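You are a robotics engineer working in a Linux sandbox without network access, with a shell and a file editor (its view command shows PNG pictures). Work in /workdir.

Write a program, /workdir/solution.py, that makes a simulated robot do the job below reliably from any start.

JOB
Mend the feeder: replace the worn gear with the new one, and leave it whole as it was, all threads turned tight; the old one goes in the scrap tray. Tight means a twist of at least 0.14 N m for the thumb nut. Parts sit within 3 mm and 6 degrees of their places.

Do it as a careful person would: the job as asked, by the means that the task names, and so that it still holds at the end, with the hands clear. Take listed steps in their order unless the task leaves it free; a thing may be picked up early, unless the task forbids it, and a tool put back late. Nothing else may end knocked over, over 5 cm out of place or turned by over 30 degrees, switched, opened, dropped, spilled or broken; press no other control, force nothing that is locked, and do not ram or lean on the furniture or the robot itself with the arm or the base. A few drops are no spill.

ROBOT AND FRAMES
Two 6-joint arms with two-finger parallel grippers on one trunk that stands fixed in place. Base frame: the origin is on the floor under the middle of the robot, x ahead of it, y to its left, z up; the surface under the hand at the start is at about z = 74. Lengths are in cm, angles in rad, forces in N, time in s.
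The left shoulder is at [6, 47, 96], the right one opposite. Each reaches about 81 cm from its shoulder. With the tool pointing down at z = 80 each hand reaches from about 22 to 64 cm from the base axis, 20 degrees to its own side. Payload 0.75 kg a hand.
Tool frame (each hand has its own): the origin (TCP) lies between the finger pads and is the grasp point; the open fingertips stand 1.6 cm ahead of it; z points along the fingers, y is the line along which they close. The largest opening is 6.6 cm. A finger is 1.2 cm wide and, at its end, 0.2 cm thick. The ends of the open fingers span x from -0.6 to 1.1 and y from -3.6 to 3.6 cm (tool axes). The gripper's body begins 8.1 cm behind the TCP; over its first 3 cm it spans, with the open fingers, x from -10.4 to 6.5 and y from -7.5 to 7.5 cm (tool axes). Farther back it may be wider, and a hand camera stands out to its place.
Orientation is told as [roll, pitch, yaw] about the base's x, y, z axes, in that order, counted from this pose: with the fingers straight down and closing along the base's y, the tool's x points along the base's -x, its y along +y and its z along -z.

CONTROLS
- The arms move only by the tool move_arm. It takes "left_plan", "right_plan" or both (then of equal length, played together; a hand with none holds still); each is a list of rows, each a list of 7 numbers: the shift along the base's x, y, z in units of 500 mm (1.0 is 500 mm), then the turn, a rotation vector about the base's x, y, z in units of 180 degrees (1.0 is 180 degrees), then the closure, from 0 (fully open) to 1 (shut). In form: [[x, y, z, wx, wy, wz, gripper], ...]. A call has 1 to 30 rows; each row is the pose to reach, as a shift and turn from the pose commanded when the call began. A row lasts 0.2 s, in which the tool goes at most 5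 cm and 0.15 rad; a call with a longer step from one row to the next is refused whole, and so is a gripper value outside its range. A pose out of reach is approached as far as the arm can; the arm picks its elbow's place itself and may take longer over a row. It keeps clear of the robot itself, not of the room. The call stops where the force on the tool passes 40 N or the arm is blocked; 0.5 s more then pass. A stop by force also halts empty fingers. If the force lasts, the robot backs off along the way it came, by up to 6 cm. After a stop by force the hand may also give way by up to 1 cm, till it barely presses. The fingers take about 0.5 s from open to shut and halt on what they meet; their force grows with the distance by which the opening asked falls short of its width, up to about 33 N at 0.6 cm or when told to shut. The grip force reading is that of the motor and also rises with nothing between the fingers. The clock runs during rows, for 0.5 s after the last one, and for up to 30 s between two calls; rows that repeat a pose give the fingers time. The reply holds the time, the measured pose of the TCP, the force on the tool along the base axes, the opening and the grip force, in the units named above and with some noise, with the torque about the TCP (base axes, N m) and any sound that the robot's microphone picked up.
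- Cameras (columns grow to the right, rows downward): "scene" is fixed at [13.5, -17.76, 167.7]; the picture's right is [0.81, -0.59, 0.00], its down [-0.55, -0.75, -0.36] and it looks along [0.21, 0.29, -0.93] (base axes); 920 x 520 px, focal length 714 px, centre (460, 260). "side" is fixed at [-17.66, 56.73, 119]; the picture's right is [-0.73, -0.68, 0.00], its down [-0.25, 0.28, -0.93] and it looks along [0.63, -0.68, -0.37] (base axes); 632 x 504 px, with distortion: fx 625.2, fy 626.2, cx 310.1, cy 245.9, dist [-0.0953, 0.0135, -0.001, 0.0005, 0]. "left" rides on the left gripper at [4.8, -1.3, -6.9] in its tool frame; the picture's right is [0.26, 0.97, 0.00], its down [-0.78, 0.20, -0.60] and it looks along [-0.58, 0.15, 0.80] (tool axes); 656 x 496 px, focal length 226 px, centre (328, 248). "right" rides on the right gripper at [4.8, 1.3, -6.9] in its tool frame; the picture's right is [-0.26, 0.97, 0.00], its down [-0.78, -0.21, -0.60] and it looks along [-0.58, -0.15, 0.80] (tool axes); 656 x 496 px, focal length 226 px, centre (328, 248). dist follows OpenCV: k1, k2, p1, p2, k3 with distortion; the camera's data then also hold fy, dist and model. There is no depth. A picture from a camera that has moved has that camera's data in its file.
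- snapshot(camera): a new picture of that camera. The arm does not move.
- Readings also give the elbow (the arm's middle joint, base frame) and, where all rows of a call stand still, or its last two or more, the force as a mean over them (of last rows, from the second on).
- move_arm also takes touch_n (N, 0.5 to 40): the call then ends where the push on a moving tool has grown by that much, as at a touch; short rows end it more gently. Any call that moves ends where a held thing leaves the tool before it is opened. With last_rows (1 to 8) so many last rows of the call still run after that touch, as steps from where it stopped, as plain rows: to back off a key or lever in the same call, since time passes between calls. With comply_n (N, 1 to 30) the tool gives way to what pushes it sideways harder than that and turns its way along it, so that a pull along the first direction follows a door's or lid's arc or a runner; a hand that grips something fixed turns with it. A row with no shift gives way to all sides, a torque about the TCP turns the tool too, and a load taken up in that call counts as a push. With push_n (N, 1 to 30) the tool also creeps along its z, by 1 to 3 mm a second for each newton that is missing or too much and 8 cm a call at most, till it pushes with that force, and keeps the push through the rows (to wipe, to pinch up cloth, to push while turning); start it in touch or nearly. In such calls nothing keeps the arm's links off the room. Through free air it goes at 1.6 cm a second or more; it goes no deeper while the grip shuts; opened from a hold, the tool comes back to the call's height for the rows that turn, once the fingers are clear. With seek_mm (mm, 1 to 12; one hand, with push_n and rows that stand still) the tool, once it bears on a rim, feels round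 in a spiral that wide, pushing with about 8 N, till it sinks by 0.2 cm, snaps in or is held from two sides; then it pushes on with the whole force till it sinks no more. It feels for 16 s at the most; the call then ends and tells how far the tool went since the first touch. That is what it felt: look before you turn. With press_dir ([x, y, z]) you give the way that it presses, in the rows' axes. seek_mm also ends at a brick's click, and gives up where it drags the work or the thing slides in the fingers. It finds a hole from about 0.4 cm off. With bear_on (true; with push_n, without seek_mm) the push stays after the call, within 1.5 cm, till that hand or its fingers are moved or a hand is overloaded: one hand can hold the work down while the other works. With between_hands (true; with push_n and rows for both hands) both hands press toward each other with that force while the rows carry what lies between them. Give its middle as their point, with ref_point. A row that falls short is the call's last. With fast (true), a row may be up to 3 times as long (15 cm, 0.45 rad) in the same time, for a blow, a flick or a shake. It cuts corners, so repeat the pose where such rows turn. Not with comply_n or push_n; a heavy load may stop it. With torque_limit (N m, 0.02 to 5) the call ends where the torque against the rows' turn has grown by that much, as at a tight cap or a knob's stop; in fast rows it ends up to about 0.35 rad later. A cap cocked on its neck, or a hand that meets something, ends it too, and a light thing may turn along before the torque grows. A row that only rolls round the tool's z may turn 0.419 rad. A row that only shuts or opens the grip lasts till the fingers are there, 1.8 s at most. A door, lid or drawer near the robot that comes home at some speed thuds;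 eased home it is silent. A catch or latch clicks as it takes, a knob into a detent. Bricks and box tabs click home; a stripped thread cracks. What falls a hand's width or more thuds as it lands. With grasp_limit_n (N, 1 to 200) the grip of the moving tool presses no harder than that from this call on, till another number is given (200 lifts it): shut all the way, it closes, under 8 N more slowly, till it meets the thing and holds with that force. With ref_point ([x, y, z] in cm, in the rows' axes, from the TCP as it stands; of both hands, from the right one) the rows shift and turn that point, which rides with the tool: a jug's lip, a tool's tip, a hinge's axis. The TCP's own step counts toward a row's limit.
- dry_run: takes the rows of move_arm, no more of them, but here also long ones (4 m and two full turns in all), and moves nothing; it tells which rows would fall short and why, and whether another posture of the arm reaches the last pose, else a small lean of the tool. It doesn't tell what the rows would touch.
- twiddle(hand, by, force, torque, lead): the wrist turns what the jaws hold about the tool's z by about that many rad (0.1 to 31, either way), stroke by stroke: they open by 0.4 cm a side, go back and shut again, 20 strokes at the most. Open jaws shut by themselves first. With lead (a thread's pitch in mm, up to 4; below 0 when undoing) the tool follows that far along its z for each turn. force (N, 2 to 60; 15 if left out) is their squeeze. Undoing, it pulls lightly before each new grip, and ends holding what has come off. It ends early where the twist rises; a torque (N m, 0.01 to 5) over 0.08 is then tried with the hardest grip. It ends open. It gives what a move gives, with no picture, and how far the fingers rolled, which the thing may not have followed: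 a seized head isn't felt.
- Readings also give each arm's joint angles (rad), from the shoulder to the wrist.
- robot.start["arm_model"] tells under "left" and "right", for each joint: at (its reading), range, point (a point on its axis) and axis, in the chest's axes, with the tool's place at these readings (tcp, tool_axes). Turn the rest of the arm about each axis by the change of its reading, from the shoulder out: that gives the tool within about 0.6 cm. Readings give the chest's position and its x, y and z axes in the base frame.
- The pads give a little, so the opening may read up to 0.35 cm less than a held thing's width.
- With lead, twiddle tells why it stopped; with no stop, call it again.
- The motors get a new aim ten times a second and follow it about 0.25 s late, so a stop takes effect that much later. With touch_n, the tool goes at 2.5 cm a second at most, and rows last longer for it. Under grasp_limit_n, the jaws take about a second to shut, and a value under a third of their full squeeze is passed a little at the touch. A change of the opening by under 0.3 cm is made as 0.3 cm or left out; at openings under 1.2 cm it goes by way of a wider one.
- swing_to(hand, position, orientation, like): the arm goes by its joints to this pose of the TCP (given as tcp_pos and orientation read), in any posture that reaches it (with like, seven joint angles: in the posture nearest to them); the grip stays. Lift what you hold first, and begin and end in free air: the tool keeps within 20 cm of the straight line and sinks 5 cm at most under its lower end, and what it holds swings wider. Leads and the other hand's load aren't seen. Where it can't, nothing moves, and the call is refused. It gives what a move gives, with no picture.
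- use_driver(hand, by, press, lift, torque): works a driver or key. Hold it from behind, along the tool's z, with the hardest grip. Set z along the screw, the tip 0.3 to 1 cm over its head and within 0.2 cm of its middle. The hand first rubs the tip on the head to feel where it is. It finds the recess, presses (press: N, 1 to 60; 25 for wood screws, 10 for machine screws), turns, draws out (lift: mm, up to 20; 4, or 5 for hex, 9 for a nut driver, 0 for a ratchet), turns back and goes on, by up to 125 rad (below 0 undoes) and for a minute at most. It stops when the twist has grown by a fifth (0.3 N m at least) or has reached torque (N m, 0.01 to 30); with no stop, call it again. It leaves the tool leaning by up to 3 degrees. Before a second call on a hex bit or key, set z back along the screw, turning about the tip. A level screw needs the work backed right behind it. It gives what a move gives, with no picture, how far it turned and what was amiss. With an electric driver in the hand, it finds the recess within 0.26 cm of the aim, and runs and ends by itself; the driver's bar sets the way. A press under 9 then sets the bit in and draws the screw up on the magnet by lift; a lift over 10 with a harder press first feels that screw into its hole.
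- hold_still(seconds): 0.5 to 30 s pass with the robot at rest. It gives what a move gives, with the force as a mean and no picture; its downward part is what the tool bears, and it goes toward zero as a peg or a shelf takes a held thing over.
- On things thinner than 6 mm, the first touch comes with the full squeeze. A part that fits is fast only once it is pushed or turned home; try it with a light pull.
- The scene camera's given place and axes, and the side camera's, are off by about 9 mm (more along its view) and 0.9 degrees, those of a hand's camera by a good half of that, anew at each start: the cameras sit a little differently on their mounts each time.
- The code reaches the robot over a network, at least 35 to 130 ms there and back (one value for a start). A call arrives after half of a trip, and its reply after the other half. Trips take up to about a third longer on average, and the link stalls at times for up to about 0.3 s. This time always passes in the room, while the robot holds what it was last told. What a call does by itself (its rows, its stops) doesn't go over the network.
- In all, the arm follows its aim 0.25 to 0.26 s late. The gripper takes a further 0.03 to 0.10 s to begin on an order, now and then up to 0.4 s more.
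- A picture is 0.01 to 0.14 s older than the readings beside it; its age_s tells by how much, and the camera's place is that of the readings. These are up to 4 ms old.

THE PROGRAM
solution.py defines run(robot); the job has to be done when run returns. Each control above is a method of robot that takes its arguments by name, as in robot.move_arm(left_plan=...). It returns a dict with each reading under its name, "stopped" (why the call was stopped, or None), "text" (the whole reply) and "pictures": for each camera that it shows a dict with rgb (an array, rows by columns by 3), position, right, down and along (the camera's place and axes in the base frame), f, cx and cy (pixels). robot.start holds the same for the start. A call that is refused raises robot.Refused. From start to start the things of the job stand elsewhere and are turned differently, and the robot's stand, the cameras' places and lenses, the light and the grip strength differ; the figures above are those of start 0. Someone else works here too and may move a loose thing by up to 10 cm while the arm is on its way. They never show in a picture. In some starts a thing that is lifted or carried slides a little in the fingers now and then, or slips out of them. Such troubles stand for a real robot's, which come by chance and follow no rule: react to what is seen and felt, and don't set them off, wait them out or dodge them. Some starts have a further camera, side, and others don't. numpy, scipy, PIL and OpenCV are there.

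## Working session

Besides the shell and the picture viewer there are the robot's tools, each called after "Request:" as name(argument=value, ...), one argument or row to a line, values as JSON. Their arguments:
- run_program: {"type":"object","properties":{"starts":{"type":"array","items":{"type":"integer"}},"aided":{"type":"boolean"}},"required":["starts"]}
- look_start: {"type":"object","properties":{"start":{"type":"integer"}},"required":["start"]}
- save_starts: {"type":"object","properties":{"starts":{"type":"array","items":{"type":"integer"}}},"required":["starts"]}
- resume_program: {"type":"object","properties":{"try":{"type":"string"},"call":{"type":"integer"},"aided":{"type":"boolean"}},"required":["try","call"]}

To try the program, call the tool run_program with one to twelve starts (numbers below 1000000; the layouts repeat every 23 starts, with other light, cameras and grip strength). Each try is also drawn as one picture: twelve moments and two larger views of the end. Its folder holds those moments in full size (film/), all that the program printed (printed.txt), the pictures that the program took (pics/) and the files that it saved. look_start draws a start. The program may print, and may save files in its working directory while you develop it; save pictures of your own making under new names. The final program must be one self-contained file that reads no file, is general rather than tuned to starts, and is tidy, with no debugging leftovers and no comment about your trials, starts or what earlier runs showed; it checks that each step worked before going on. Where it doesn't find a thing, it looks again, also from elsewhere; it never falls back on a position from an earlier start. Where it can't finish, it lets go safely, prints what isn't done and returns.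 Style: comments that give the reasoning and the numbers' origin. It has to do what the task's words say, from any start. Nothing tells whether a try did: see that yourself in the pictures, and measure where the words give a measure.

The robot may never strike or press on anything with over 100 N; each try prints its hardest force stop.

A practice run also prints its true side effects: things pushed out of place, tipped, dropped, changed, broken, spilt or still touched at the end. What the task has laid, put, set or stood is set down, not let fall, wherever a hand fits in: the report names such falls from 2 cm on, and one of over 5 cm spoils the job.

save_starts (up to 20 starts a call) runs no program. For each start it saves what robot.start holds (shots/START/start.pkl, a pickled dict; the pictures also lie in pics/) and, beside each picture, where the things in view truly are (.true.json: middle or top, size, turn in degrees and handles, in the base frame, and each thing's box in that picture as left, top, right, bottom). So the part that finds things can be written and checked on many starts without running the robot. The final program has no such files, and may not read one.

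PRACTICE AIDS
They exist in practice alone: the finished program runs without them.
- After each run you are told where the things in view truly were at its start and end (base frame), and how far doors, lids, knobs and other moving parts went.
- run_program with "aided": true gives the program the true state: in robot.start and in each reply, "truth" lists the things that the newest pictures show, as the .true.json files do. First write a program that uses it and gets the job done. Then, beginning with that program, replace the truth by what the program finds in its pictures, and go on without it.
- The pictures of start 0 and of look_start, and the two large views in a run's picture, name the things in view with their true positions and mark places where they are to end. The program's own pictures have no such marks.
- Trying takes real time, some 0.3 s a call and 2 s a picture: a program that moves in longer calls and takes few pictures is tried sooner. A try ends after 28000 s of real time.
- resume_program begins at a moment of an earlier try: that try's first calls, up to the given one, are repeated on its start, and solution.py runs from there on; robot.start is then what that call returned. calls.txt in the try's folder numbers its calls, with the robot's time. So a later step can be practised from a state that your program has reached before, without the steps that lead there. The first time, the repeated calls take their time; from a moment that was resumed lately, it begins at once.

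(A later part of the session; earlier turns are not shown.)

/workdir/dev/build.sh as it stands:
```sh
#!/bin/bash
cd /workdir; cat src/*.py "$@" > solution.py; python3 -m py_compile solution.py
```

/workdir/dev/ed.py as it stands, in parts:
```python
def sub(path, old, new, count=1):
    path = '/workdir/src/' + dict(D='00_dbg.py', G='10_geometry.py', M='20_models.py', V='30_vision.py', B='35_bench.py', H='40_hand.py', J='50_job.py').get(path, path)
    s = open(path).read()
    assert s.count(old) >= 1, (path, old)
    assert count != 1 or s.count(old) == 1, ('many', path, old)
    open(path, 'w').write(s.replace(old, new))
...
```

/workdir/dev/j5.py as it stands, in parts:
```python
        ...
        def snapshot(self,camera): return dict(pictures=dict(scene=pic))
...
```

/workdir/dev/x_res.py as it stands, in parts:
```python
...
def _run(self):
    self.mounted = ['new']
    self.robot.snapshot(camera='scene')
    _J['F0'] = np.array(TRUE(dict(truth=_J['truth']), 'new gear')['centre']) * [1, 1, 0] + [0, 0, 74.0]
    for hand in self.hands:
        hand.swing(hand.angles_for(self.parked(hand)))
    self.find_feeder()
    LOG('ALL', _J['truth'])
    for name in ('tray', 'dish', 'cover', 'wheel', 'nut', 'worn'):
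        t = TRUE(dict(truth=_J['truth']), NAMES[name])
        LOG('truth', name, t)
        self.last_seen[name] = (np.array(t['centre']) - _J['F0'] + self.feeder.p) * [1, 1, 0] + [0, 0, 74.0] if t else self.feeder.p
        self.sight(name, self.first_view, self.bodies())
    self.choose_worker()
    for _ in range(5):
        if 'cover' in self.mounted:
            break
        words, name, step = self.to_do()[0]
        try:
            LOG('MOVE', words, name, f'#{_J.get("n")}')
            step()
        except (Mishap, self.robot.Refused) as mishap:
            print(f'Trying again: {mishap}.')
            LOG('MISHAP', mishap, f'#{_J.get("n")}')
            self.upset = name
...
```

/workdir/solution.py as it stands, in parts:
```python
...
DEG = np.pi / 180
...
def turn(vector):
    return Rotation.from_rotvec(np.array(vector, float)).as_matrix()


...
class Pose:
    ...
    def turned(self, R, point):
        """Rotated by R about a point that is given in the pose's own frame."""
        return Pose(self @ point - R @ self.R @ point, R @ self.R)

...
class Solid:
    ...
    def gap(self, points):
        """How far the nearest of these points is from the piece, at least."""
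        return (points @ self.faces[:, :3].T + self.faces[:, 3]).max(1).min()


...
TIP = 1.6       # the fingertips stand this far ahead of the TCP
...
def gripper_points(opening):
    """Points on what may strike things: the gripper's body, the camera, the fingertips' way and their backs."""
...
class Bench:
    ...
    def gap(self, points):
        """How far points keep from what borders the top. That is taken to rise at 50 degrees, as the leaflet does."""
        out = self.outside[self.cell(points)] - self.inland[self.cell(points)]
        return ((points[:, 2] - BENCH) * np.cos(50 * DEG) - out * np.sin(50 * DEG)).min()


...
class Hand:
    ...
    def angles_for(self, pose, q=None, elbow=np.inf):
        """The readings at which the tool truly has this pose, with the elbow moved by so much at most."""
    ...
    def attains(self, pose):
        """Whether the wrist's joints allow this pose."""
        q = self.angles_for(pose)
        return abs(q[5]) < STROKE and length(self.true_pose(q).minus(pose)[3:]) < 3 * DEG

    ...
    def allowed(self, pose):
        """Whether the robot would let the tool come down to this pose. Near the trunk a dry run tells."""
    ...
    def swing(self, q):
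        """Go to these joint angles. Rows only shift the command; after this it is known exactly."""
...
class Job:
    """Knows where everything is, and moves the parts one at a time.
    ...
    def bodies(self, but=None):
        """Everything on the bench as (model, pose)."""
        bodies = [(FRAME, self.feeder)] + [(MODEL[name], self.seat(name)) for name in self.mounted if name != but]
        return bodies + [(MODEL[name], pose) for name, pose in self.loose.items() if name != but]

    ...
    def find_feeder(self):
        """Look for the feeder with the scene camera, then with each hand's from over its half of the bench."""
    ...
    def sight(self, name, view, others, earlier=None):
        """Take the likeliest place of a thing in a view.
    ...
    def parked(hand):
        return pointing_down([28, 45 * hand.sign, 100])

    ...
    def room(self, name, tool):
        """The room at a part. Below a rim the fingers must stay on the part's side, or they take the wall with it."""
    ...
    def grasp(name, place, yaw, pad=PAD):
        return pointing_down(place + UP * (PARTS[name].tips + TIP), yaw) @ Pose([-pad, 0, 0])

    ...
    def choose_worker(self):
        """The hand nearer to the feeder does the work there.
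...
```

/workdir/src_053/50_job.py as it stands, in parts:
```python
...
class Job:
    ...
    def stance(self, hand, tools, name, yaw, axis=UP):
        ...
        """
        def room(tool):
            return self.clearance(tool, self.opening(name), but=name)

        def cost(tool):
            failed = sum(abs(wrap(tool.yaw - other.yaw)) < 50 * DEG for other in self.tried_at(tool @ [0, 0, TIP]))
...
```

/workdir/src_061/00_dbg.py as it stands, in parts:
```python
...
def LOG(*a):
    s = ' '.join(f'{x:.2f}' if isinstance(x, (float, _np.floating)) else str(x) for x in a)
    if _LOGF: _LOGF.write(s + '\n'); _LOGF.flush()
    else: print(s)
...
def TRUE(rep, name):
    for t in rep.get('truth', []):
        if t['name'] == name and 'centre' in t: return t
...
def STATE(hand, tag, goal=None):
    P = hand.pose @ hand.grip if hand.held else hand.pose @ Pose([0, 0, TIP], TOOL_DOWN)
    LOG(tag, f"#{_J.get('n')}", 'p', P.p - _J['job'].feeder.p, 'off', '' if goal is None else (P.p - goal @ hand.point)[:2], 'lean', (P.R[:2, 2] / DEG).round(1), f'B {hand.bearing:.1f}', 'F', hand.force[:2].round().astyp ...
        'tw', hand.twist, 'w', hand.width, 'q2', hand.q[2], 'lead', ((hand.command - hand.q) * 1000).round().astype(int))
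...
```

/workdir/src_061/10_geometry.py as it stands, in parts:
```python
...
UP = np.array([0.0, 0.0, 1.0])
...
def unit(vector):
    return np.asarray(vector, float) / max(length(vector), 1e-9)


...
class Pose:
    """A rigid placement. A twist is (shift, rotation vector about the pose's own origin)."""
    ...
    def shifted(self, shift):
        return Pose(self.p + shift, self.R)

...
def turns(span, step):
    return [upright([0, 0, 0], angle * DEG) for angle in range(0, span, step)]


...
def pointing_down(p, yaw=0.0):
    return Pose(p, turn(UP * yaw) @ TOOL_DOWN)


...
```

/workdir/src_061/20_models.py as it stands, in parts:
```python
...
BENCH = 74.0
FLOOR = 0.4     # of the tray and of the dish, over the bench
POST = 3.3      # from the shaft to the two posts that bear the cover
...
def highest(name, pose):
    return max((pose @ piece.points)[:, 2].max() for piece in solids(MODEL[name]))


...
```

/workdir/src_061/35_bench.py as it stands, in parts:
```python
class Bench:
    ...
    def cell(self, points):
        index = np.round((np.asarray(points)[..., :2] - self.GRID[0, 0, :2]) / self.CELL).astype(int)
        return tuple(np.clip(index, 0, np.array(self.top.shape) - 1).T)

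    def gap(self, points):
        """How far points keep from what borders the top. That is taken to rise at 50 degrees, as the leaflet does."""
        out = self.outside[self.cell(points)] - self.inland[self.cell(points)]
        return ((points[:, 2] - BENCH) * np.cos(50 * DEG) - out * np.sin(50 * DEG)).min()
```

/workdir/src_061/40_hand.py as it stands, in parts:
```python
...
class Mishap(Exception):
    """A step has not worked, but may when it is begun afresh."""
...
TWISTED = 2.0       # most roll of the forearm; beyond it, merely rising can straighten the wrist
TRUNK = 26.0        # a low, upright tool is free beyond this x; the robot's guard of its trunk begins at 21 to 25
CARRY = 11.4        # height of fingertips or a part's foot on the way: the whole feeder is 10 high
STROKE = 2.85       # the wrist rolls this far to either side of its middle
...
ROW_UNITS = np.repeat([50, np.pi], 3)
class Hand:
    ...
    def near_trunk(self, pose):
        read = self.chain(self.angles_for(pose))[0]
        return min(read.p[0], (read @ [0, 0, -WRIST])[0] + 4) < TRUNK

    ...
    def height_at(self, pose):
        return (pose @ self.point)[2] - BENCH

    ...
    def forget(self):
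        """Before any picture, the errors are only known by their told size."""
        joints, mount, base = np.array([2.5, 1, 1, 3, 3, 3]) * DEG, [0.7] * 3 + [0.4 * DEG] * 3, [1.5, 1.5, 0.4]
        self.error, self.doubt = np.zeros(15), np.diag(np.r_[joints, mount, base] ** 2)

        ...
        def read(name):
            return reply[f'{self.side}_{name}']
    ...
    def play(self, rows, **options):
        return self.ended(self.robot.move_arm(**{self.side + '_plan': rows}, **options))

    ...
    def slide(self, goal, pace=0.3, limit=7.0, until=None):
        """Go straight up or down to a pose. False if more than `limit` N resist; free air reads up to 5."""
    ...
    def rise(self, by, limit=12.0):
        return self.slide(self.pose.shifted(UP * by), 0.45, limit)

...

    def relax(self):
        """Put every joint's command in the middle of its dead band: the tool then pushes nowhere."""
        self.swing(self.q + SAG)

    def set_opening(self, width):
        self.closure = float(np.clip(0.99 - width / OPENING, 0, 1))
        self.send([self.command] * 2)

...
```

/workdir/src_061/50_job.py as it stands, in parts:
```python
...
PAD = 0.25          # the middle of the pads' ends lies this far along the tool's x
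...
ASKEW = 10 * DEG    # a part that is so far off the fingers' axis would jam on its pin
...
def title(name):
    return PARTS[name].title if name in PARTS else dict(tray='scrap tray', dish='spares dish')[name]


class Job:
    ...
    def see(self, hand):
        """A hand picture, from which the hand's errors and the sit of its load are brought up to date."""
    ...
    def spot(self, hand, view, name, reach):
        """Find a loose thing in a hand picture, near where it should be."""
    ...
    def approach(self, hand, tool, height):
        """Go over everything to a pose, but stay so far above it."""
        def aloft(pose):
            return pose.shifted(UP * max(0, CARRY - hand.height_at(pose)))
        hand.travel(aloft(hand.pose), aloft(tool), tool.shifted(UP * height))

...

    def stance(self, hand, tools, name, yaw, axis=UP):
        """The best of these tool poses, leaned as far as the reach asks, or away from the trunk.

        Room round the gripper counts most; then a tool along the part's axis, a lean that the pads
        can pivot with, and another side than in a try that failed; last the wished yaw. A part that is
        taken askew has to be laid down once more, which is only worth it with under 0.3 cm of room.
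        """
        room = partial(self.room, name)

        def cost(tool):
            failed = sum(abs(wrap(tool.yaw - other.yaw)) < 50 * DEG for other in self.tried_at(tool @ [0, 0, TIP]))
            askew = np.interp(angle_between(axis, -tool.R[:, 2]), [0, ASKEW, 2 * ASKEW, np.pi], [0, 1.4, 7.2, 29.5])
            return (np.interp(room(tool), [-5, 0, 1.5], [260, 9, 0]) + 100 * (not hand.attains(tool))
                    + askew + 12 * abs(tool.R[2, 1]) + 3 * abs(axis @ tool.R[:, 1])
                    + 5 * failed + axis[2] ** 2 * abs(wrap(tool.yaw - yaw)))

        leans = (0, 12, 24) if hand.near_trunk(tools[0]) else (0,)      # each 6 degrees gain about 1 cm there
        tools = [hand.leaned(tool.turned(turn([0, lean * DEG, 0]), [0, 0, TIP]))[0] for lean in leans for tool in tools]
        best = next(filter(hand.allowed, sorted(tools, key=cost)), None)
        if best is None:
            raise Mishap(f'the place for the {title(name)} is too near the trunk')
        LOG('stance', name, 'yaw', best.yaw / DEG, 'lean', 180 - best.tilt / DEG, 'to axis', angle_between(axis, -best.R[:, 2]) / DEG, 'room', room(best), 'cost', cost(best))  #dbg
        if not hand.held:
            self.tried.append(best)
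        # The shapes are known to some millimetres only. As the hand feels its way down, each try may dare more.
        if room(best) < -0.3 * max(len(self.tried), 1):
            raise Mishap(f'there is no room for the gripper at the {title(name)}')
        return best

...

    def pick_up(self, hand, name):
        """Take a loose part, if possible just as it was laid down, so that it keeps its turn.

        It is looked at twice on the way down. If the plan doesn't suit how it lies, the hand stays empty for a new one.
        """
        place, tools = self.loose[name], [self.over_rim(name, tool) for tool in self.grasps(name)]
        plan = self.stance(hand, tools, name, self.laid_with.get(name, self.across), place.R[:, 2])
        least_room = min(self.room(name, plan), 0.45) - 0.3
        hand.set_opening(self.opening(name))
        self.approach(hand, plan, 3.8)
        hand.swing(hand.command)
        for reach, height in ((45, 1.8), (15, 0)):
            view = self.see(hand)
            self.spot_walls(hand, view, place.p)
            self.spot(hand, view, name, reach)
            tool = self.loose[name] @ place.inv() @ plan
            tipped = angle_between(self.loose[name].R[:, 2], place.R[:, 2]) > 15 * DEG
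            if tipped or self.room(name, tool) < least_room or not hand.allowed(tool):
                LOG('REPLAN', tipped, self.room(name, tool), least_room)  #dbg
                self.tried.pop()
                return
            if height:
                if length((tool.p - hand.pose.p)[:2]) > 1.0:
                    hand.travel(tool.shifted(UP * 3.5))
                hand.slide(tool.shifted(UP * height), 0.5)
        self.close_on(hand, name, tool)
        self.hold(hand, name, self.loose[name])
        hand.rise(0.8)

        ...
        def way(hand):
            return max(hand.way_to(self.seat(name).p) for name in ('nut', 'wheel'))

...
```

View /workdir/runs/065_start2074/film.png

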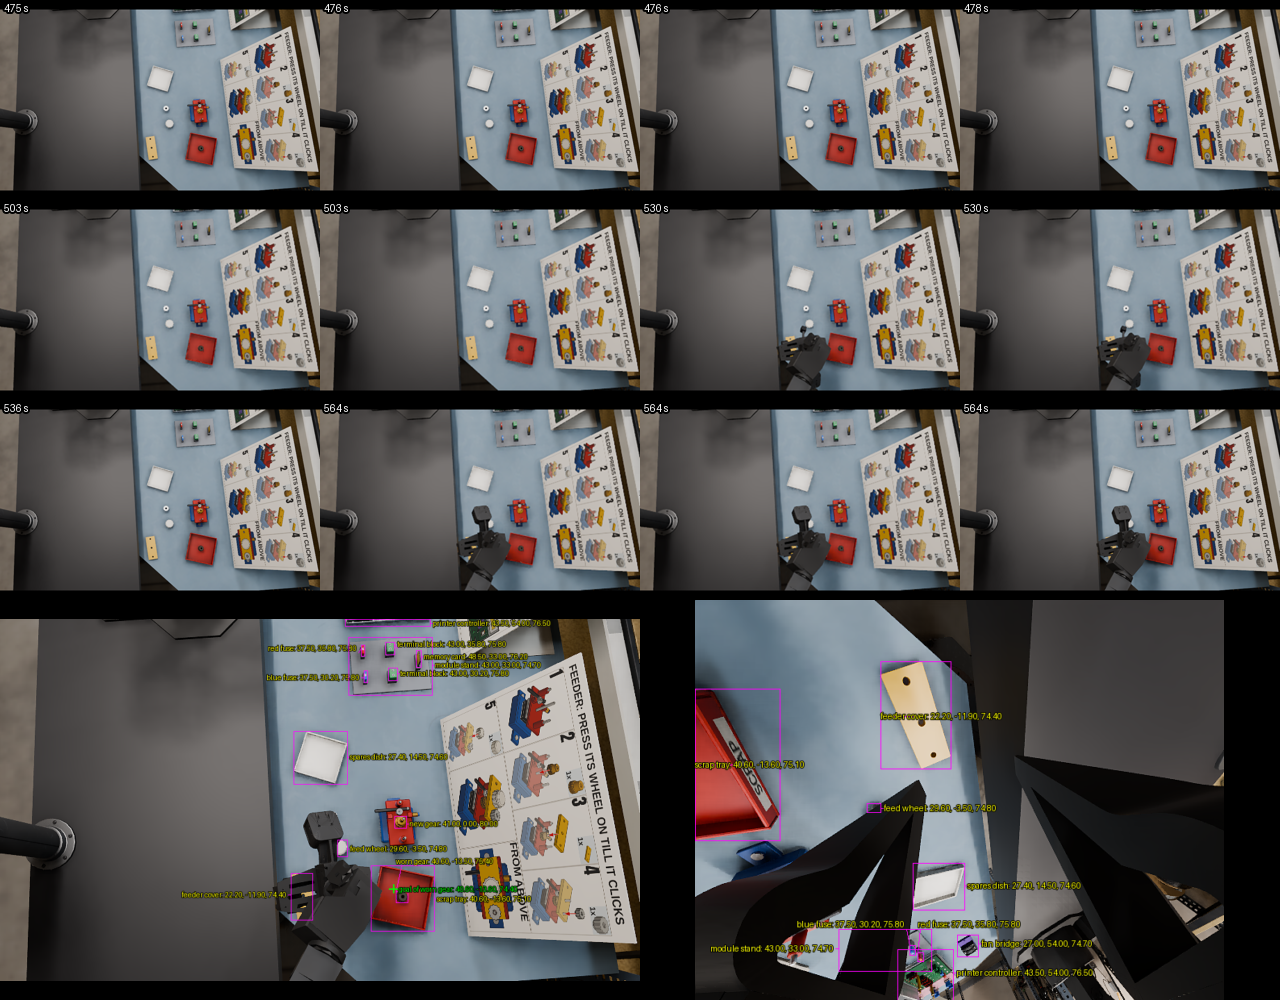

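```bash
cd /workdir; cat dev/kv.py | head -40; ls runs/065_start2074/pics; ls dev; python3 dev/kv.py v/r065.png 2 1.0 0 runs/065_start2074/k004* runs/065_start2074/k005* runs/065_start2074/k007* runs/065_start2074/k008* 2>&1 | tail -3
```

```text
"""kv.py out cols scale crop files... : montage of k*.pkl; env OV=1 overlays the model"""
import sys, os, pickle, glob, numpy as np, cv2
OFFLINE=True
exec(''.join(open(f).read() for f in sorted(glob.glob('/workdir/src/[0-3]*.py'))))
def load(fn):
    d=pickle.load(open(fn,'rb'))
    if 'jpg' in d: d['rgb']=cv2.imdecode(d['jpg'],1)
    p,R=d['cam']
    v=View(dict(rgb=d['rgb'],f=d['f'],cx=d['centre'][0]+.5,cy=d['centre'][1]+.5,position=p,right=R[:,0],down=R[:,1],along=R[:,2]))
    return d,v
def bodies_of(d):
    bodies=[]
    if 'tool' in d: bodies.append((fingers(d['width']),Pose(*d['tool'])))
    if d.get('held'): bodies.append((MODEL[d['held']],Pose(*d['tool'])@Pose(*d['grip'])))
    if 'F' in d:
        F=Pose(*d['F']); bodies.append((FRAME,F))
        for n in d.get('on',[]): bodies.append((MODEL[n],F@Pose(PARTS[n].seat)))
    for n,p in d.get('loose',{}).items(): bodies.append((MODEL[n],Pose(*p)))
    return bodies
if __name__=='__main__':
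    out,cols,scale,crop=sys.argv[1],int(sys.argv[2]),float(sys.argv[3]),sys.argv[4]
    ims=[]
    for fn in sys.argv[5:]:
        d,v=load(fn)
        im=d['rgb'].copy()
        x0,y0,x1,y1=(0,0,im.shape[1],im.shape[0]) if crop=='-' else map(int,crop.split(','))
        im=cv2.resize(im[y0:y1,x0:x1],None,fx=scale,fy=scale,interpolation=cv2.INTER_CUBIC if scale>=1 else cv2.INTER_AREA)
        if os.environ.get('OV'):
            bodies=bodies_of(d)
            for i,(m,p) in enumerate(bodies):
                m=[Solid(s.stuff,s.points,s.sharp or s.stuff=='steel') if isinstance(s,Solid) else s for s in m]
                try: o=Outline(v,m,p,bodies[:i]+bodies[i+1:])
                except Exception as e: continue
                for u in o.pixels:
                    cv2.circle(im,tuple(np.round(((u+.5)-[x0,y0])*scale-.5).astype(int).tolist()),0 if scale<3 else 1,(0,255,0),-1)
        cv2.putText(im,fn.split('/')[-2].split('_')[-1][5:]+' '+os.path.basename(fn)[:-4],(4,14),0,0.45,(255,255,0),1)
        ims.append(im)
    h,w=max(i.shape[0] for i in ims),max(i.shape[1] for i in ims)
    ims=[np.pad(i,((0,h-i.shape[0]),(0,w-i.shape[1]),(0,0))) for i in ims]
    while len(ims)%cols: ims.append(ims[0]*0)
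447_left.json
447_left.png
448_right.json
448_right.png
449_scene.json
449_scene.png
452_scene.json
452_scene.png
456_right.json
456_right.png
458_right.json
458_right.png
460_right.json
460_right.png
465_right.json
465_right.png
471_right.json
471_right.png
484_scene.json
484_scene.png
489_right.json
489_right.png
495_right.json
495_right.png
ba.py
brief.py
build.sh
c1.py
c2.py
c3.py
c4.py
c5.py
c6.py
c7.py
c8.py
d1.py
dims.py
dish.sh
e1.py
e10.py
e11.py
e2.py
e3.py
e4.py
e41.py
e43.py
e45.py
e46.py
e48.py
e49.py
e5.py
e50.py
e55.py
e56.py
e57.py
e58.py
e59.py
e6.py
e60.py
e61.py
e62.py
e7.py
e8.py
e9.py
ed.py
elbow.py
final.sh
final_034.py
final_042.py
final_043.py
final_046.py
final_053.py
final_061.py
first.py
g1.py
g2.py
g3.py
g4.py
g5.py
h1.py
h2.py
h3.py
h4.py
h5.py
j1.py
j2.py
j3.py
j4.py
j5.py
kv.py
l1.py
m1.py
m2.py
m3.py
m4.py
m5.py
model0.py
mont.py
n1.py
n2.py
n3.py
n4.py
n45.py
n5.py
n6.py
p.sh
plot.py
pm.py
q1.py
q2.py
q3.py
s1.py
s2.py
s3.py
s4.py
s5.py
src_old
story.py
sum.sh
t1.py
t10.py
t11.py
t12.py
t13.py
t14.py
t15.py
t16.py
t2.py
t3.py
t4.py
t5.py
t6.py
t7.py
t8.py
t9.py
twist.py
vis0.py
x_blind.py
x_dish.py
x_drop.py
x_fault.py
x_flip.py
x_lapse.py
x_lean.py
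x_mid.py
x_res.py
x_str.py
x_tip.py
xlib.py
    x0,y0,x1,y1=(0,0,im.shape[1],im.shape[0]) if crop=='-' else map(int,crop.split(','))
    ^^^^^^^^^^^
ValueError: not enough values to unpack (expected 4, got 1)
```

```bash
cd /workdir; python3 dev/kv.py v/r065.png 2 1.0 - runs/065_start2074/k004* runs/065_start2074/k005* runs/065_start2074/k007* runs/065_start2074/k008* 2>&1 | tail -3; ls runs/065_start2074/film start0/pics; cat start0/pics/000_side.json
```

```text
runs/065_start2074/film:
00_475s.png
01_476s.png
02_476s.png
03_478s.png
04_503s.png
05_503s.png
06_530s.png
07_530s.png
08_536s.png
09_564s.png
10_564s.png
11_564s.png

start0/pics:
000_left.json
000_left.png
000_right.json
000_right.png
000_scene.json
000_scene.png
000_side.json
000_side.png
{"position": [-17.66, 56.73, 119.0], "right": [-0.735, -0.6781, 0.0], "down": [-0.2538, 0.2752, -0.9273], "along": [0.6287, -0.6816, -0.3743], "f": 625.2, "cx": 310.1, "cy": 245.9, "fy": 626.2, "dist": [-0.0953, 0.0135, -0.001, 0.0005, 0], "model": "radial", "age_s": 0.097}
```

View /workdir/v/r065.png

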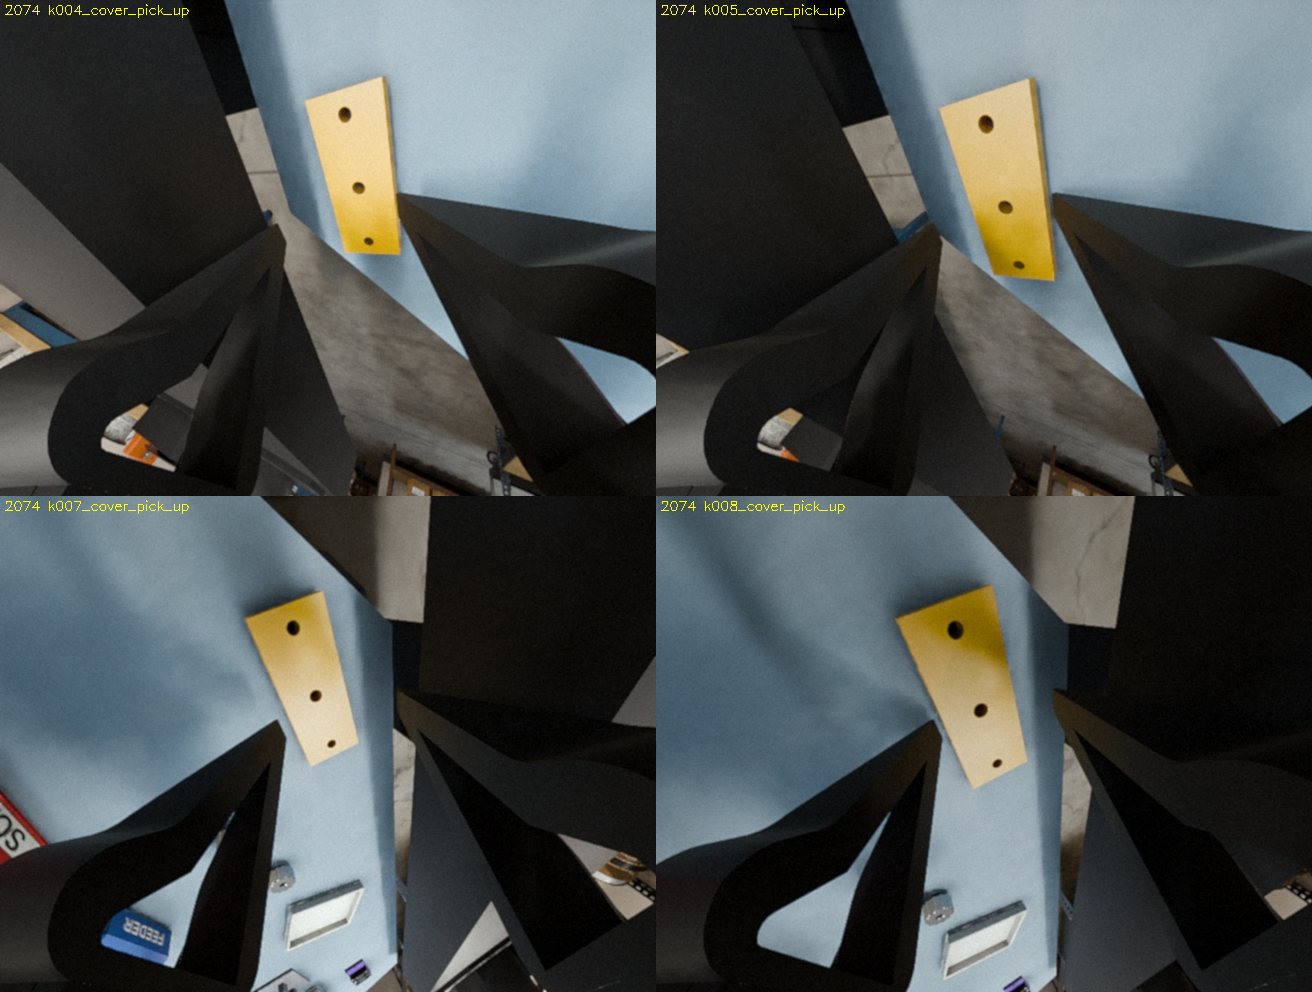

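```bash
cd /workdir; cmp solution.py dev/final_061.py && echo same
cat > dev/x_dry.py <<'E'


# dev: which stances does the guard allow at the cover?
def _run(self):
    self.mounted = ['new']
    self.robot.snapshot(camera='scene')
    _J['F0'] = np.array(TRUE(dict(truth=_J['truth']), 'new gear')['centre']) * [1, 1, 0] + [0, 0, 74.0]
    for hand in self.hands:
        hand.swing(hand.angles_for(self.parked(hand)))
    self.find_feeder()
    for name in ('tray', 'dish', 'cover', 'wheel', 'nut', 'worn'):
        t = TRUE(dict(truth=_J['truth']), NAMES[name])
        self.last_seen[name] = (np.array(t['centre']) - _J['F0'] + self.feeder.p) * [1, 1, 0] + [0, 0, 74.0] if t else self.feeder.p
        self.sight(name, self.first_view, self.bodies())
    self.choose_worker()
    hand = self.worker
    place = self.loose['cover']
    LOG('err', hand.error, 'cover', place.p, 'feeder', self.feeder.p)
    for dx in (0, -2):
      for yaw in (90, -90, 0, 180):
        for lean in (0, 6, 12, 24, 38):
            tool = self.grasp('cover', place.p + [dx, 0, 0], yaw * DEG).turned(turn([0, lean * DEG, 0]), [0, 0, TIP])
            pts = tool @ gripper_points(4.8)
            LOG('dx', dx, 'yaw', yaw, 'lean', lean, 'room', self.room('cover', tool), 'benchgap', self.bench.gap(pts), 'attains', hand.attains(tool), 'allowed', hand.allowed(tool))
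Job.run = _run
_real_run = run
def run(robot):
    robot.start['pictures'] = {side: robot.snapshot(camera=side)['pictures'][side] for side in ('left', 'right')}
    _real_run(robot)
E
dev/build.sh dev/x_dry.py
```

```text
same
```

Request:
resume_program(
  try="061_start2074",
  call=403,
  aided=true,
)

```text
start 2074: the program ran to its end; ended at 510 s after 53 calls; force stops 0; side effects: none; picture: runs/066_start2074/film.png
truly, at the start (base frame, cm): new gear middle [27.4, 14.5, 75.4], turned -111.0 degrees; feeder cover middle [41.0, 0.0, 81.6], turned -90.0 degrees; thumb nut middle [41.0, -3.3, 82.7], turned -90.0 degrees; feed wheel middle [41.0, 0.0, 83.2], turned -90.0 degrees; worn gear middle [41.0, 0.0, 80.0], turned -90.0 degrees; scrap tray top [40.6, -13.6, 74.4], turned -106.0 degrees; spares dish middle [27.4, 14.5, 74.6], turned -111.0 degrees; scrap tray middle [40.6, -13.6, 75.1], turned -106.0 degrees; blue fuse middle [37.5, 30.2, 75.8], turned -90.0 degrees; terminal block middle [43.0, 30.2, 75.8], turned -90.0 degrees; feeder leaflet middle [61.7, -0.4, 87.3], turned -90.0 degrees; red fuse middle [37.5, 35.8, 75.8], turned -90.0 degrees; module stand middle [43.0, 33.0, 74.7], turned -90.0 degrees; memory card middle [48.5, 33.0, 76.2], turned -90.0 degrees; terminal block middle [43.0, 35.8, 75.8], turned -90.0 degrees
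truly, at the end (base frame, cm): new gear middle [41.0, 0.0, 80.0], turned -110.0 degrees; feeder cover middle [22.2, -11.9, 74.4], turned -85.0 degrees; thumb nut middle [28.8, 2.5, 74.7], turned 84.0 degrees; feed wheel middle [29.6, -3.5, 74.8], turned -91.0 degrees; worn gear middle [40.6, -13.5, 75.4], turned -100.0 degrees; scrap tray top [40.6, -13.6, 74.4], turned -106.0 degrees; scrap tray middle [40.6, -13.6, 75.1], turned -106.0 degrees; spares dish middle [27.4, 14.5, 74.6], turned -111.0 degrees; feeder leaflet middle [61.7, -0.4, 87.3], turned -90.0 degrees; fan bridge middle [27.0, 54.0, 74.7], turned -87.0 degrees; red fuse middle [37.5, 35.8, 75.8], turned -90.0 degrees; blue fuse middle [37.5, 30.2, 75.8], turned -90.0 degrees; terminal block middle [43.0, 35.8, 75.8], turned -90.0 degrees; printer controller middle [43.5, 54.0, 76.5], turned -90.0 degrees; terminal block middle [43.0, 30.2, 75.8], turned -90.0 degrees; module stand middle [43.0, 33.0, 74.7], turned -90.0 degrees
```

```bash
cd /workdir; cp dev/final_061.py solution.py; sed -n '/^err/,$p' runs/066_start2074/log.txt | cut -c1-230
```

```text
err [-0.03 -0.01  0.    0.   -0.01 -0.05 -0.03 -0.52  0.58 -0.   -0.    0.   -0.25 -0.92 -0.12] cover [ 23.27 -13.58  74.  ] feeder [42.25 -1.55 74.  ]
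DRY [ 23.27 -13.33  75.75] yaw 90.00 lean 0.00 right hand would fall short: row 9 (row 9: the arm would meet the robot's body; short by 0.6 cm and 0.0 rad; no clear posture reaches the last pose from here; it does with the tool tu
dx 0 yaw 90 lean 0 room -1.05 benchgap -1.05 attains True allowed False
DRY [ 23.44 -13.33  75.74] yaw 90.00 lean 6.00 every row is in reach
dx 0 yaw 90 lean 6 room -0.88 benchgap -0.88 attains True allowed True
DRY [ 23.61 -13.33  75.72] yaw 90.00 lean 12.00 every row is in reach
dx 0 yaw 90 lean 12 room -0.71 benchgap -0.71 attains True allowed True
DRY [ 23.92 -13.33  75.61] yaw 90.00 lean 24.00 every row is in reach
dx 0 yaw 90 lean 24 room -0.23 benchgap -0.23 attains True allowed True
DRY [ 24.26 -13.33  75.41] yaw 90.00 lean 38.00 every row is in reach
dx 0 yaw 90 lean 38 room 0.35 benchgap 0.35 attains True allowed True
DRY [ 23.27 -13.83  75.75] yaw -90.00 lean 0.00 right hand would fall short: row 9 (row 9: the arm would meet the robot's body; short by 0.6 cm and 0.0 rad; no clear posture reaches the last pose from here; it does with the tool t
dx 0 yaw -90 lean 0 room -1.05 benchgap -1.05 attains True allowed False
DRY [ 23.44 -13.83  75.74] yaw -90.00 lean 6.00 every row is in reach
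dx 0 yaw -90 lean 6 room -0.88 benchgap -0.88 attains True allowed True
DRY [ 23.61 -13.83  75.72] yaw -90.00 lean 12.00 every row is in reach
dx 0 yaw -90 lean 12 room -0.71 benchgap -0.71 attains True allowed True
DRY [ 23.92 -13.83  75.61] yaw -90.00 lean 24.00 every row is in reach
dx 0 yaw -90 lean 24 room -0.23 benchgap -0.23 attains True allowed True
DRY [ 24.26 -13.83  75.41] yaw -90.00 lean 38.00 every row is in reach
dx 0 yaw -90 lean 38 room 0.35 benchgap 0.35 attains True allowed True
DRY [ 23.52 -13.58  75.75] yaw -0.00 lean 0.00 right hand would fall short: row 9 (row 9: the arm would meet the robot's body; short by 1.0 cm and 0.0 rad; no clear posture reaches the last pose from here; it does with the tool tu
dx 0 yaw 0 lean 0 room 0.19 benchgap 0.19 attains True allowed False
DRY [ 23.69 -13.58  75.74] yaw -0.00 lean 6.00 every row is in reach
dx 0 yaw 0 lean 6 room 0.53 benchgap 0.53 attains True allowed True
DRY [ 23.86 -13.58  75.72] yaw -0.00 lean 12.00 every row is in reach
dx 0 yaw 0 lean 12 room 0.59 benchgap 0.59 attains True allowed True
DRY [ 24.17 -13.58  75.61] yaw -0.00 lean 24.00 every row is in reach
dx 0 yaw 0 lean 24 room 0.69 benchgap 0.69 attains True allowed True
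DRY [ 24.51 -13.58  75.41] yaw -0.00 lean 38.00 every row is in reach
dx 0 yaw 0 lean 38 room -0.81 benchgap 0.98 attains True allowed True
DRY [ 23.02 -13.58  75.75] yaw 180.00 lean 0.00 right hand would fall short: row 8, 9 (row 8: joint 6 at its end (1 is at the shoulder); short by 0.7 cm and 1.222 rad; another posture of the arm reaches the last pose)
dx 0 yaw 180 lean 0 room 0.48 benchgap 0.48 attains True allowed False
DRY [ 23.19 -13.58  75.74] yaw 180.00 lean 6.00 right hand would fall short: row 8, 9 (row 8: joint 6 at its end (1 is at the shoulder); short by 0.7 cm and 1.169 rad; another posture of the arm reaches the last pose)
dx 0 yaw 180 lean 6 room 0.49 benchgap 0.49 attains True allowed False
DRY [ 23.36 -13.58  75.72] yaw 180.00 lean 12.00 right hand would fall short: row 8, 9 (row 8: joint 6 at its end (1 is at the shoulder); short by 0.6 cm and 1.134 rad; another posture of the arm reaches the last pose)
dx 0 yaw 180 lean 12 room 0.51 benchgap 0.51 attains True allowed False
DRY [ 23.67 -13.58  75.61] yaw 180.00 lean 24.00 right hand would fall short: row 8, 9 (row 8: joint 6 at its end (1 is at the shoulder); short by 0.5 cm and 1.047 rad; another posture of the arm reaches the last pose)
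dx 0 yaw 180 lean 24 room 0.53 benchgap 0.53 attains True allowed False
DRY [ 24.01 -13.58  75.41] yaw 180.00 lean 38.00 right hand would fall short: row 8, 9 (row 8: joint 6 at its end (1 is at the shoulder); short by 0.4 cm and 0.977 rad; another posture of the arm reaches the last pose)
dx 0 yaw 180 lean 38 room 0.56 benchgap 0.56 attains True allowed False
DRY [ 21.27 -13.33  75.75] yaw 90.00 lean 0.00 right hand would fall short: row 9 (row 9: the arm would meet the robot's body; short by 6.5 cm and 0.0 rad; no clear posture reaches the last pose from here; it does with the tool tu
dx -2 yaw 90 lean 0 room -2.58 benchgap -2.58 attains True allowed False
DRY [ 21.44 -13.33  75.74] yaw 90.00 lean 6.00 right hand would fall short: row 9 (row 9: the arm would meet the robot's body; short by 5.5 cm and 0.0 rad; no clear posture reaches the last pose from here; it does with the tool tu
dx -2 yaw 90 lean 6 room -2.41 benchgap -2.41 attains True allowed False
DRY [ 21.61 -13.33  75.72] yaw 90.00 lean 12.00 right hand would fall short: row 9 (row 9: the arm would meet the robot's body; short by 3.3 cm and 0.0 rad; no clear posture reaches the last pose from here; it does with the tool t
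dx -2 yaw 90 lean 12 room -2.24 benchgap -2.24 attains True allowed False
DRY [ 21.92 -13.33  75.61] yaw 90.00 lean 24.00 every row is in reach
dx -2 yaw 90 lean 24 room -1.77 benchgap -1.77 attains True allowed True
DRY [ 22.26 -13.33  75.41] yaw 90.00 lean 38.00 every row is in reach
dx -2 yaw 90 lean 38 room -1.18 benchgap -1.18 attains True allowed True
DRY [ 21.27 -13.83  75.75] yaw -90.00 lean 0.00 right hand would fall short: row 9 (row 9: the arm would meet the robot's body; short by 6.4 cm and 0.0 rad; no clear posture reaches the last pose from here; it does with the tool t
dx -2 yaw -90 lean 0 room -2.58 benchgap -2.58 attains True allowed False
DRY [ 21.44 -13.83  75.74] yaw -90.00 lean 6.00 right hand would fall short: row 9 (row 9: the arm would meet the robot's body; short by 5.4 cm and 0.0 rad; no clear posture reaches the last pose from here; it does with the tool t
dx -2 yaw -90 lean 6 room -2.41 benchgap -2.41 attains True allowed False
DRY [ 21.61 -13.83  75.72] yaw -90.00 lean 12.00 right hand would fall short: row 9 (row 9: the arm would meet the robot's body; short by 2.6 cm and 0.0 rad; no clear posture reaches the last pose from here; it does with the tool 
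dx -2 yaw -90 lean 12 room -2.24 benchgap -2.24 attains True allowed False
DRY [ 21.92 -13.83  75.61] yaw -90.00 lean 24.00 every row is in reach
dx -2 yaw -90 lean 24 room -1.77 benchgap -1.77 attains True allowed True
DRY [ 22.26 -13.83  75.41] yaw -90.00 lean 38.00 every row is in reach
dx -2 yaw -90 lean 38 room -1.18 benchgap -1.18 attains True allowed True
DRY [ 21.52 -13.58  75.75] yaw -0.00 lean 0.00 right hand would fall short: row 9 (row 9: the arm would meet the robot's body; short by 1.0 cm and 0.0 rad; no clear posture reaches the last pose from here; it does with the tool tu
dx -2 yaw 0 lean 0 room -1.07 benchgap -1.07 attains True allowed False
DRY [ 21.69 -13.58  75.74] yaw -0.00 lean 6.00 right hand would fall short: row 9 (row 9: the arm would meet the robot's body; short by 0.5 cm and 0.0 rad; no clear posture reaches the last pose from here; it does with the tool tu
dx -2 yaw 0 lean 6 room -1.01 benchgap -1.01 attains True allowed False
DRY [ 21.86 -13.58  75.72] yaw -0.00 lean 12.00 every row is in reach
dx -2 yaw 0 lean 12 room -0.96 benchgap -0.96 attains True allowed True
DRY [ 22.17 -13.58  75.61] yaw -0.00 lean 24.00 every row is in reach
dx -2 yaw 0 lean 24 room -0.86 benchgap -0.86 attains True allowed True
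DRY [ 22.51 -13.58  75.41] yaw -0.00 lean 38.00 every row is in reach
dx -2 yaw 0 lean 38 room -0.57 benchgap -0.57 attains True allowed True
DRY [ 21.02 -13.58  75.75] yaw 180.00 lean 0.00 right hand would fall short: row 8, 9 (row 8: joint 6 at its end (1 is at the shoulder); short by 0.8 cm and 1.274 rad; no clear posture reaches the last pose from here; it does with
dx -2 yaw 180 lean 0 room -1.07 benchgap -1.07 attains True allowed False
DRY [ 21.19 -13.58  75.74] yaw 180.00 lean 6.00 right hand would fall short: row 8, 9 (row 8: joint 6 at its end (1 is at the shoulder); short by 0.8 cm and 1.204 rad; another posture of the arm reaches the last pose)
dx -2 yaw 180 lean 6 room -1.06 benchgap -1.06 attains True allowed False
DRY [ 21.36 -13.58  75.72] yaw 180.00 lean 12.00 right hand would fall short: row 8, 9 (row 8: joint 6 at its end (1 is at the shoulder); short by 0.7 cm and 1.169 rad; another posture of the arm reaches the last pose)
dx -2 yaw 180 lean 12 room -1.04 benchgap -1.04 attains True allowed False
DRY [ 21.67 -13.58  75.61] yaw 180.00 lean 24.00 right hand would fall short: row 8, 9 (row 8: joint 6 at its end (1 is at the shoulder); short by 0.6 cm and 1.082 rad; another posture of the arm reaches the last pose)
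dx -2 yaw 180 lean 24 room -1.02 benchgap -1.02 attains True allowed False
DRY [ 22.01 -13.58  75.41] yaw 180.00 lean 38.00 right hand would fall short: row 8, 9 (row 8: joint 6 at its end (1 is at the shoulder); short by 0.5 cm and 0.995 rad; another posture of the arm reaches the last pose)
dx -2 yaw 180 lean 38 room -0.99 benchgap -0.99 attains True allowed False
```

```bash
cd /workdir; cat dev/ed.py; grep -n "TRUNK\|bench\.top\|\.inland\|\.outside" src/*.py
cd dev; cat > e63.py <<'E'
from ed import *
sub('B', '''        """How far points keep from what borders the top. That is taken to rise at 50 degrees, as the leaflet does."""
        out = self.outside[self.cell(points)] - self.inland[self.cell(points)]
''', '''        """How far points keep from what borders the top. That is taken to rise at 50 degrees, as the leaflet does.

        The near border doesn't count: there is only the trunk, which the robot guards by itself.
        """
        cells = self.cell(np.maximum(points, [TRUNK, -np.inf, -np.inf]))
        out = self.outside[cells] - self.inland[cells]
''')
sub('H', '''TRUNK = 26.0        # a low, upright tool is free beyond this x; the robot's guard of its trunk begins at 21 to 25
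''', '')
sub('M', '''FLOOR = 0.4     # of the tray''', '''TRUNK = 26.0    # a low, upright tool is free beyond this x; the robot's guard of its trunk begins at 21 to 25
FLOOR = 0.4     # of the tray''')
sub('H', '''    def relax(self):''', '''    def wipe(self, shift):
        """Draw the tool along by this shift, bearing down lightly all the way."""
        rows = [[*(shift * share / ROW_UNITS[:3]), 0, 0, 0, self.closure] for share in np.linspace(0, 1, 15)]
        self.play(rows, push_n=4, press_dir=(-UP).tolist())
        STATE(self, 'wiped')  #dbg
        self.relax()

    def relax(self):''')
sub('J', '''    def stance(self, hand, tools, name, yaw, axis=UP):
        """The best of these tool poses, leaned as far as the reach asks, or away from the trunk.
''', '''    def stance(self, hand, tools, name, yaw, axis=UP, shifts=(0,)):
        """The best of these tool poses, leaned as far as the reach asks, or away from the trunk.
''')
sub('J', '''        room = partial(self.room, name)

        def cost(tool):''', '''        def room(tool):
            return min(self.room(name, tool.shifted(shift)) for shift in shifts)

        def cost(tool):''')
sub('J', '''leans = (0, 12, 24) if hand.near_trunk(tools[0]) else (0,)      # each''', '''leans = (0, 6, 12, 24) if hand.near_trunk(tools[0]) else (0,)       # each''')
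sub('J', '''    def pick_up(self, hand, name):''', '''    def draw_out(self, hand, name, way):
        """Draw a part 4 cm along the bench under the shut fingertips; they hold it better than the bench does."""
        place, shift = self.loose[name], 4 * unit(way * [1, 1, 0])
        top = [*place.p[:2], highest(name, place) + TIP]
        tools = [pointing_down(top, rest.yaw) @ Pose([-PAD, 0, 0]) for rest in turns(360, 30)]
        tool = self.stance(hand, tools, name, 0, shifts=(0, shift))
        self.approach(hand, tool, 3.0)
        self.spot(hand, self.see(hand), name, 45)
        tool = tool.shifted(self.loose[name].p - place.p)
        hand.set_opening(0.2)
        hand.swing(hand.command)
        hand.slide(tool.shifted(UP))
        if hand.slide(tool.shifted(-0.6 * UP)) or hand.height > hand.height_at(tool) + 0.7:
            raise Mishap(f'the fingertips did not meet the {title(name)} where they should')
        hand.wipe(shift)
        hand.rise(1.5)
        self.forget(name)

    def pick_up(self, hand, name):''')
sub('J', '''        least_room = min(self.room(name, plan), 0.45) - 0.3
''', '''        if name == 'cover' and abs(place.R[:, 2] @ plan.R[:, 1]) > np.sin(ASKEW):
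            self.tried.pop()    # leaned sideways so far, one finger meets the bench while the other is over the cover
            self.draw_out(hand, name, -plan.R[:, 2])
            return
        least_room = min(self.room(name, plan), 0.45) - 0.3
''')
E
python3 e63.py; cd ..; python3 - <<'E'
s=open('dev/x_res.py').read()
s=s.replace("        LOG('truth', name, t)\n","").replace("    LOG('ALL', _J['truth'])\n","")
open('dev/x_res.py','w').write(s)
E
dev/build.sh dev/x_res.py
```

```text
def sub(path, old, new, count=1):
    path = '/workdir/src/' + dict(D='00_dbg.py', G='10_geometry.py', M='20_models.py', V='30_vision.py', B='35_bench.py', H='40_hand.py', J='50_job.py').get(path, path)
    s = open(path).read()
    assert s.count(old) >= 1, (path, old)
    assert count != 1 or s.count(old) == 1, ('many', path, old)
    open(path, 'w').write(s.replace(old, new))
def between(path, a, b, new):
    path = '/workdir/src/' + dict(D='00_dbg.py', G='10_geometry.py', M='20_models.py', V='30_vision.py', B='35_bench.py', H='40_hand.py', J='50_job.py').get(path, path)
    s = open(path).read()
    assert s.count(a) == 1, a
    i = s.index(a); j = s.index(b, i + 1) if b else len(s)
    open(path, 'w').write(s[:i] + new + s[j:])
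src/30_vision.py:289:    for tile in Bench.GRID[::step, ::step][bench.outside[::step, ::step] < 0.7 * step * Bench.CELL]:
src/30_vision.py:296:        if score > 0.4 and bench.top[bench.cell(pose.p)]:
src/35_bench.py:26:        self.room, self.inland, self.outside = (distance_transform_edt(np.pad(mask, 1))[1:-1, 1:-1] * self.CELL
src/35_bench.py:38:        out = self.outside[self.cell(points)] - self.inland[self.cell(points)]
src/40_hand.py:22:TRUNK = 26.0        # a low, upright tool is free beyond this x; the robot's guard of its trunk begins at 21 to 25
src/40_hand.py:121:        return min(read.p[0], (read @ [0, 0, -WRIST])[0] + 4) < TRUNK
src/50_job.py:496:                + 2 * np.maximum(7 - self.bench.inland[self.bench.cell(grid)], 0)
src/50_job.py:497:                + 10 * np.maximum(TRUNK + 3.5 - grid[:, 0], 0)
```

Request:
resume_program(
  try="061_start2074",
  call=403,
  aided=true,
)

```text
start 2074: the program ran to its end; ended at 611 s after 111 calls; force stops 0; side effects: none; picture: runs/067_start2074/film.png
truly, at the start (base frame, cm): new gear middle [27.4, 14.5, 75.4], turned -111.0 degrees; feeder cover middle [41.0, 0.0, 81.6], turned -90.0 degrees; thumb nut middle [41.0, -3.3, 82.7], turned -90.0 degrees; feed wheel middle [41.0, 0.0, 83.2], turned -90.0 degrees; worn gear middle [41.0, 0.0, 80.0], turned -90.0 degrees; scrap tray top [40.6, -13.6, 74.4], turned -106.0 degrees; spares dish middle [27.4, 14.5, 74.6], turned -111.0 degrees; scrap tray middle [40.6, -13.6, 75.1], turned -106.0 degrees; blue fuse middle [37.5, 30.2, 75.8], turned -90.0 degrees; terminal block middle [43.0, 30.2, 75.8], turned -90.0 degrees; feeder leaflet middle [61.7, -0.4, 87.3], turned -90.0 degrees; red fuse middle [37.5, 35.8, 75.8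], turned -90.0 degrees; module stand middle [43.0, 33.0, 74.7], turned -90.0 degrees; memory card middle [48.5, 33.0, 76.2], turned -90.0 degrees; terminal block middle [43.0, 35.8, 75.8], turned -90.0 degrees
truly, at the end (base frame, cm): new gear middle [41.0, 0.0, 80.0], turned -110.0 degrees; feeder cover middle [41.0, 0.0, 81.6], turned -90.0 degrees; thumb nut middle [28.8, 2.5, 74.7], turned 84.0 degrees; feed wheel middle [29.6, -3.5, 74.8], turned -91.0 degrees; worn gear middle [40.6, -13.5, 75.4], turned -100.0 degrees; scrap tray top [40.6, -13.6, 74.4], turned -106.0 degrees; scrap tray middle [40.6, -13.6, 75.1], turned -106.0 degrees; feeder leaflet middle [61.7, -0.4, 87.3], turned -90.0 degrees; spares dish middle [27.4, 14.5, 74.6], turned -111.0 degrees; fan bridge middle [27.0, 54.0, 74.7], turned -87.0 degrees; red fuse middle [37.5, 35.8, 75.8], turned -90.0 degrees; blue fuse middle [37.5, 30.2, 75.8], turned -90.0 degrees; terminal block middle [43.0, 35.8, 75.8], turned -90.0 degrees; printer controller middle [43.5, 54.0, 76.5], turned -90.0 degrees; terminal block middle [43.0, 30.2, 75.8], turned -90.0 degrees; module stand middle [43.0, 33.0, 74.7], turned -90.0 degrees
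```

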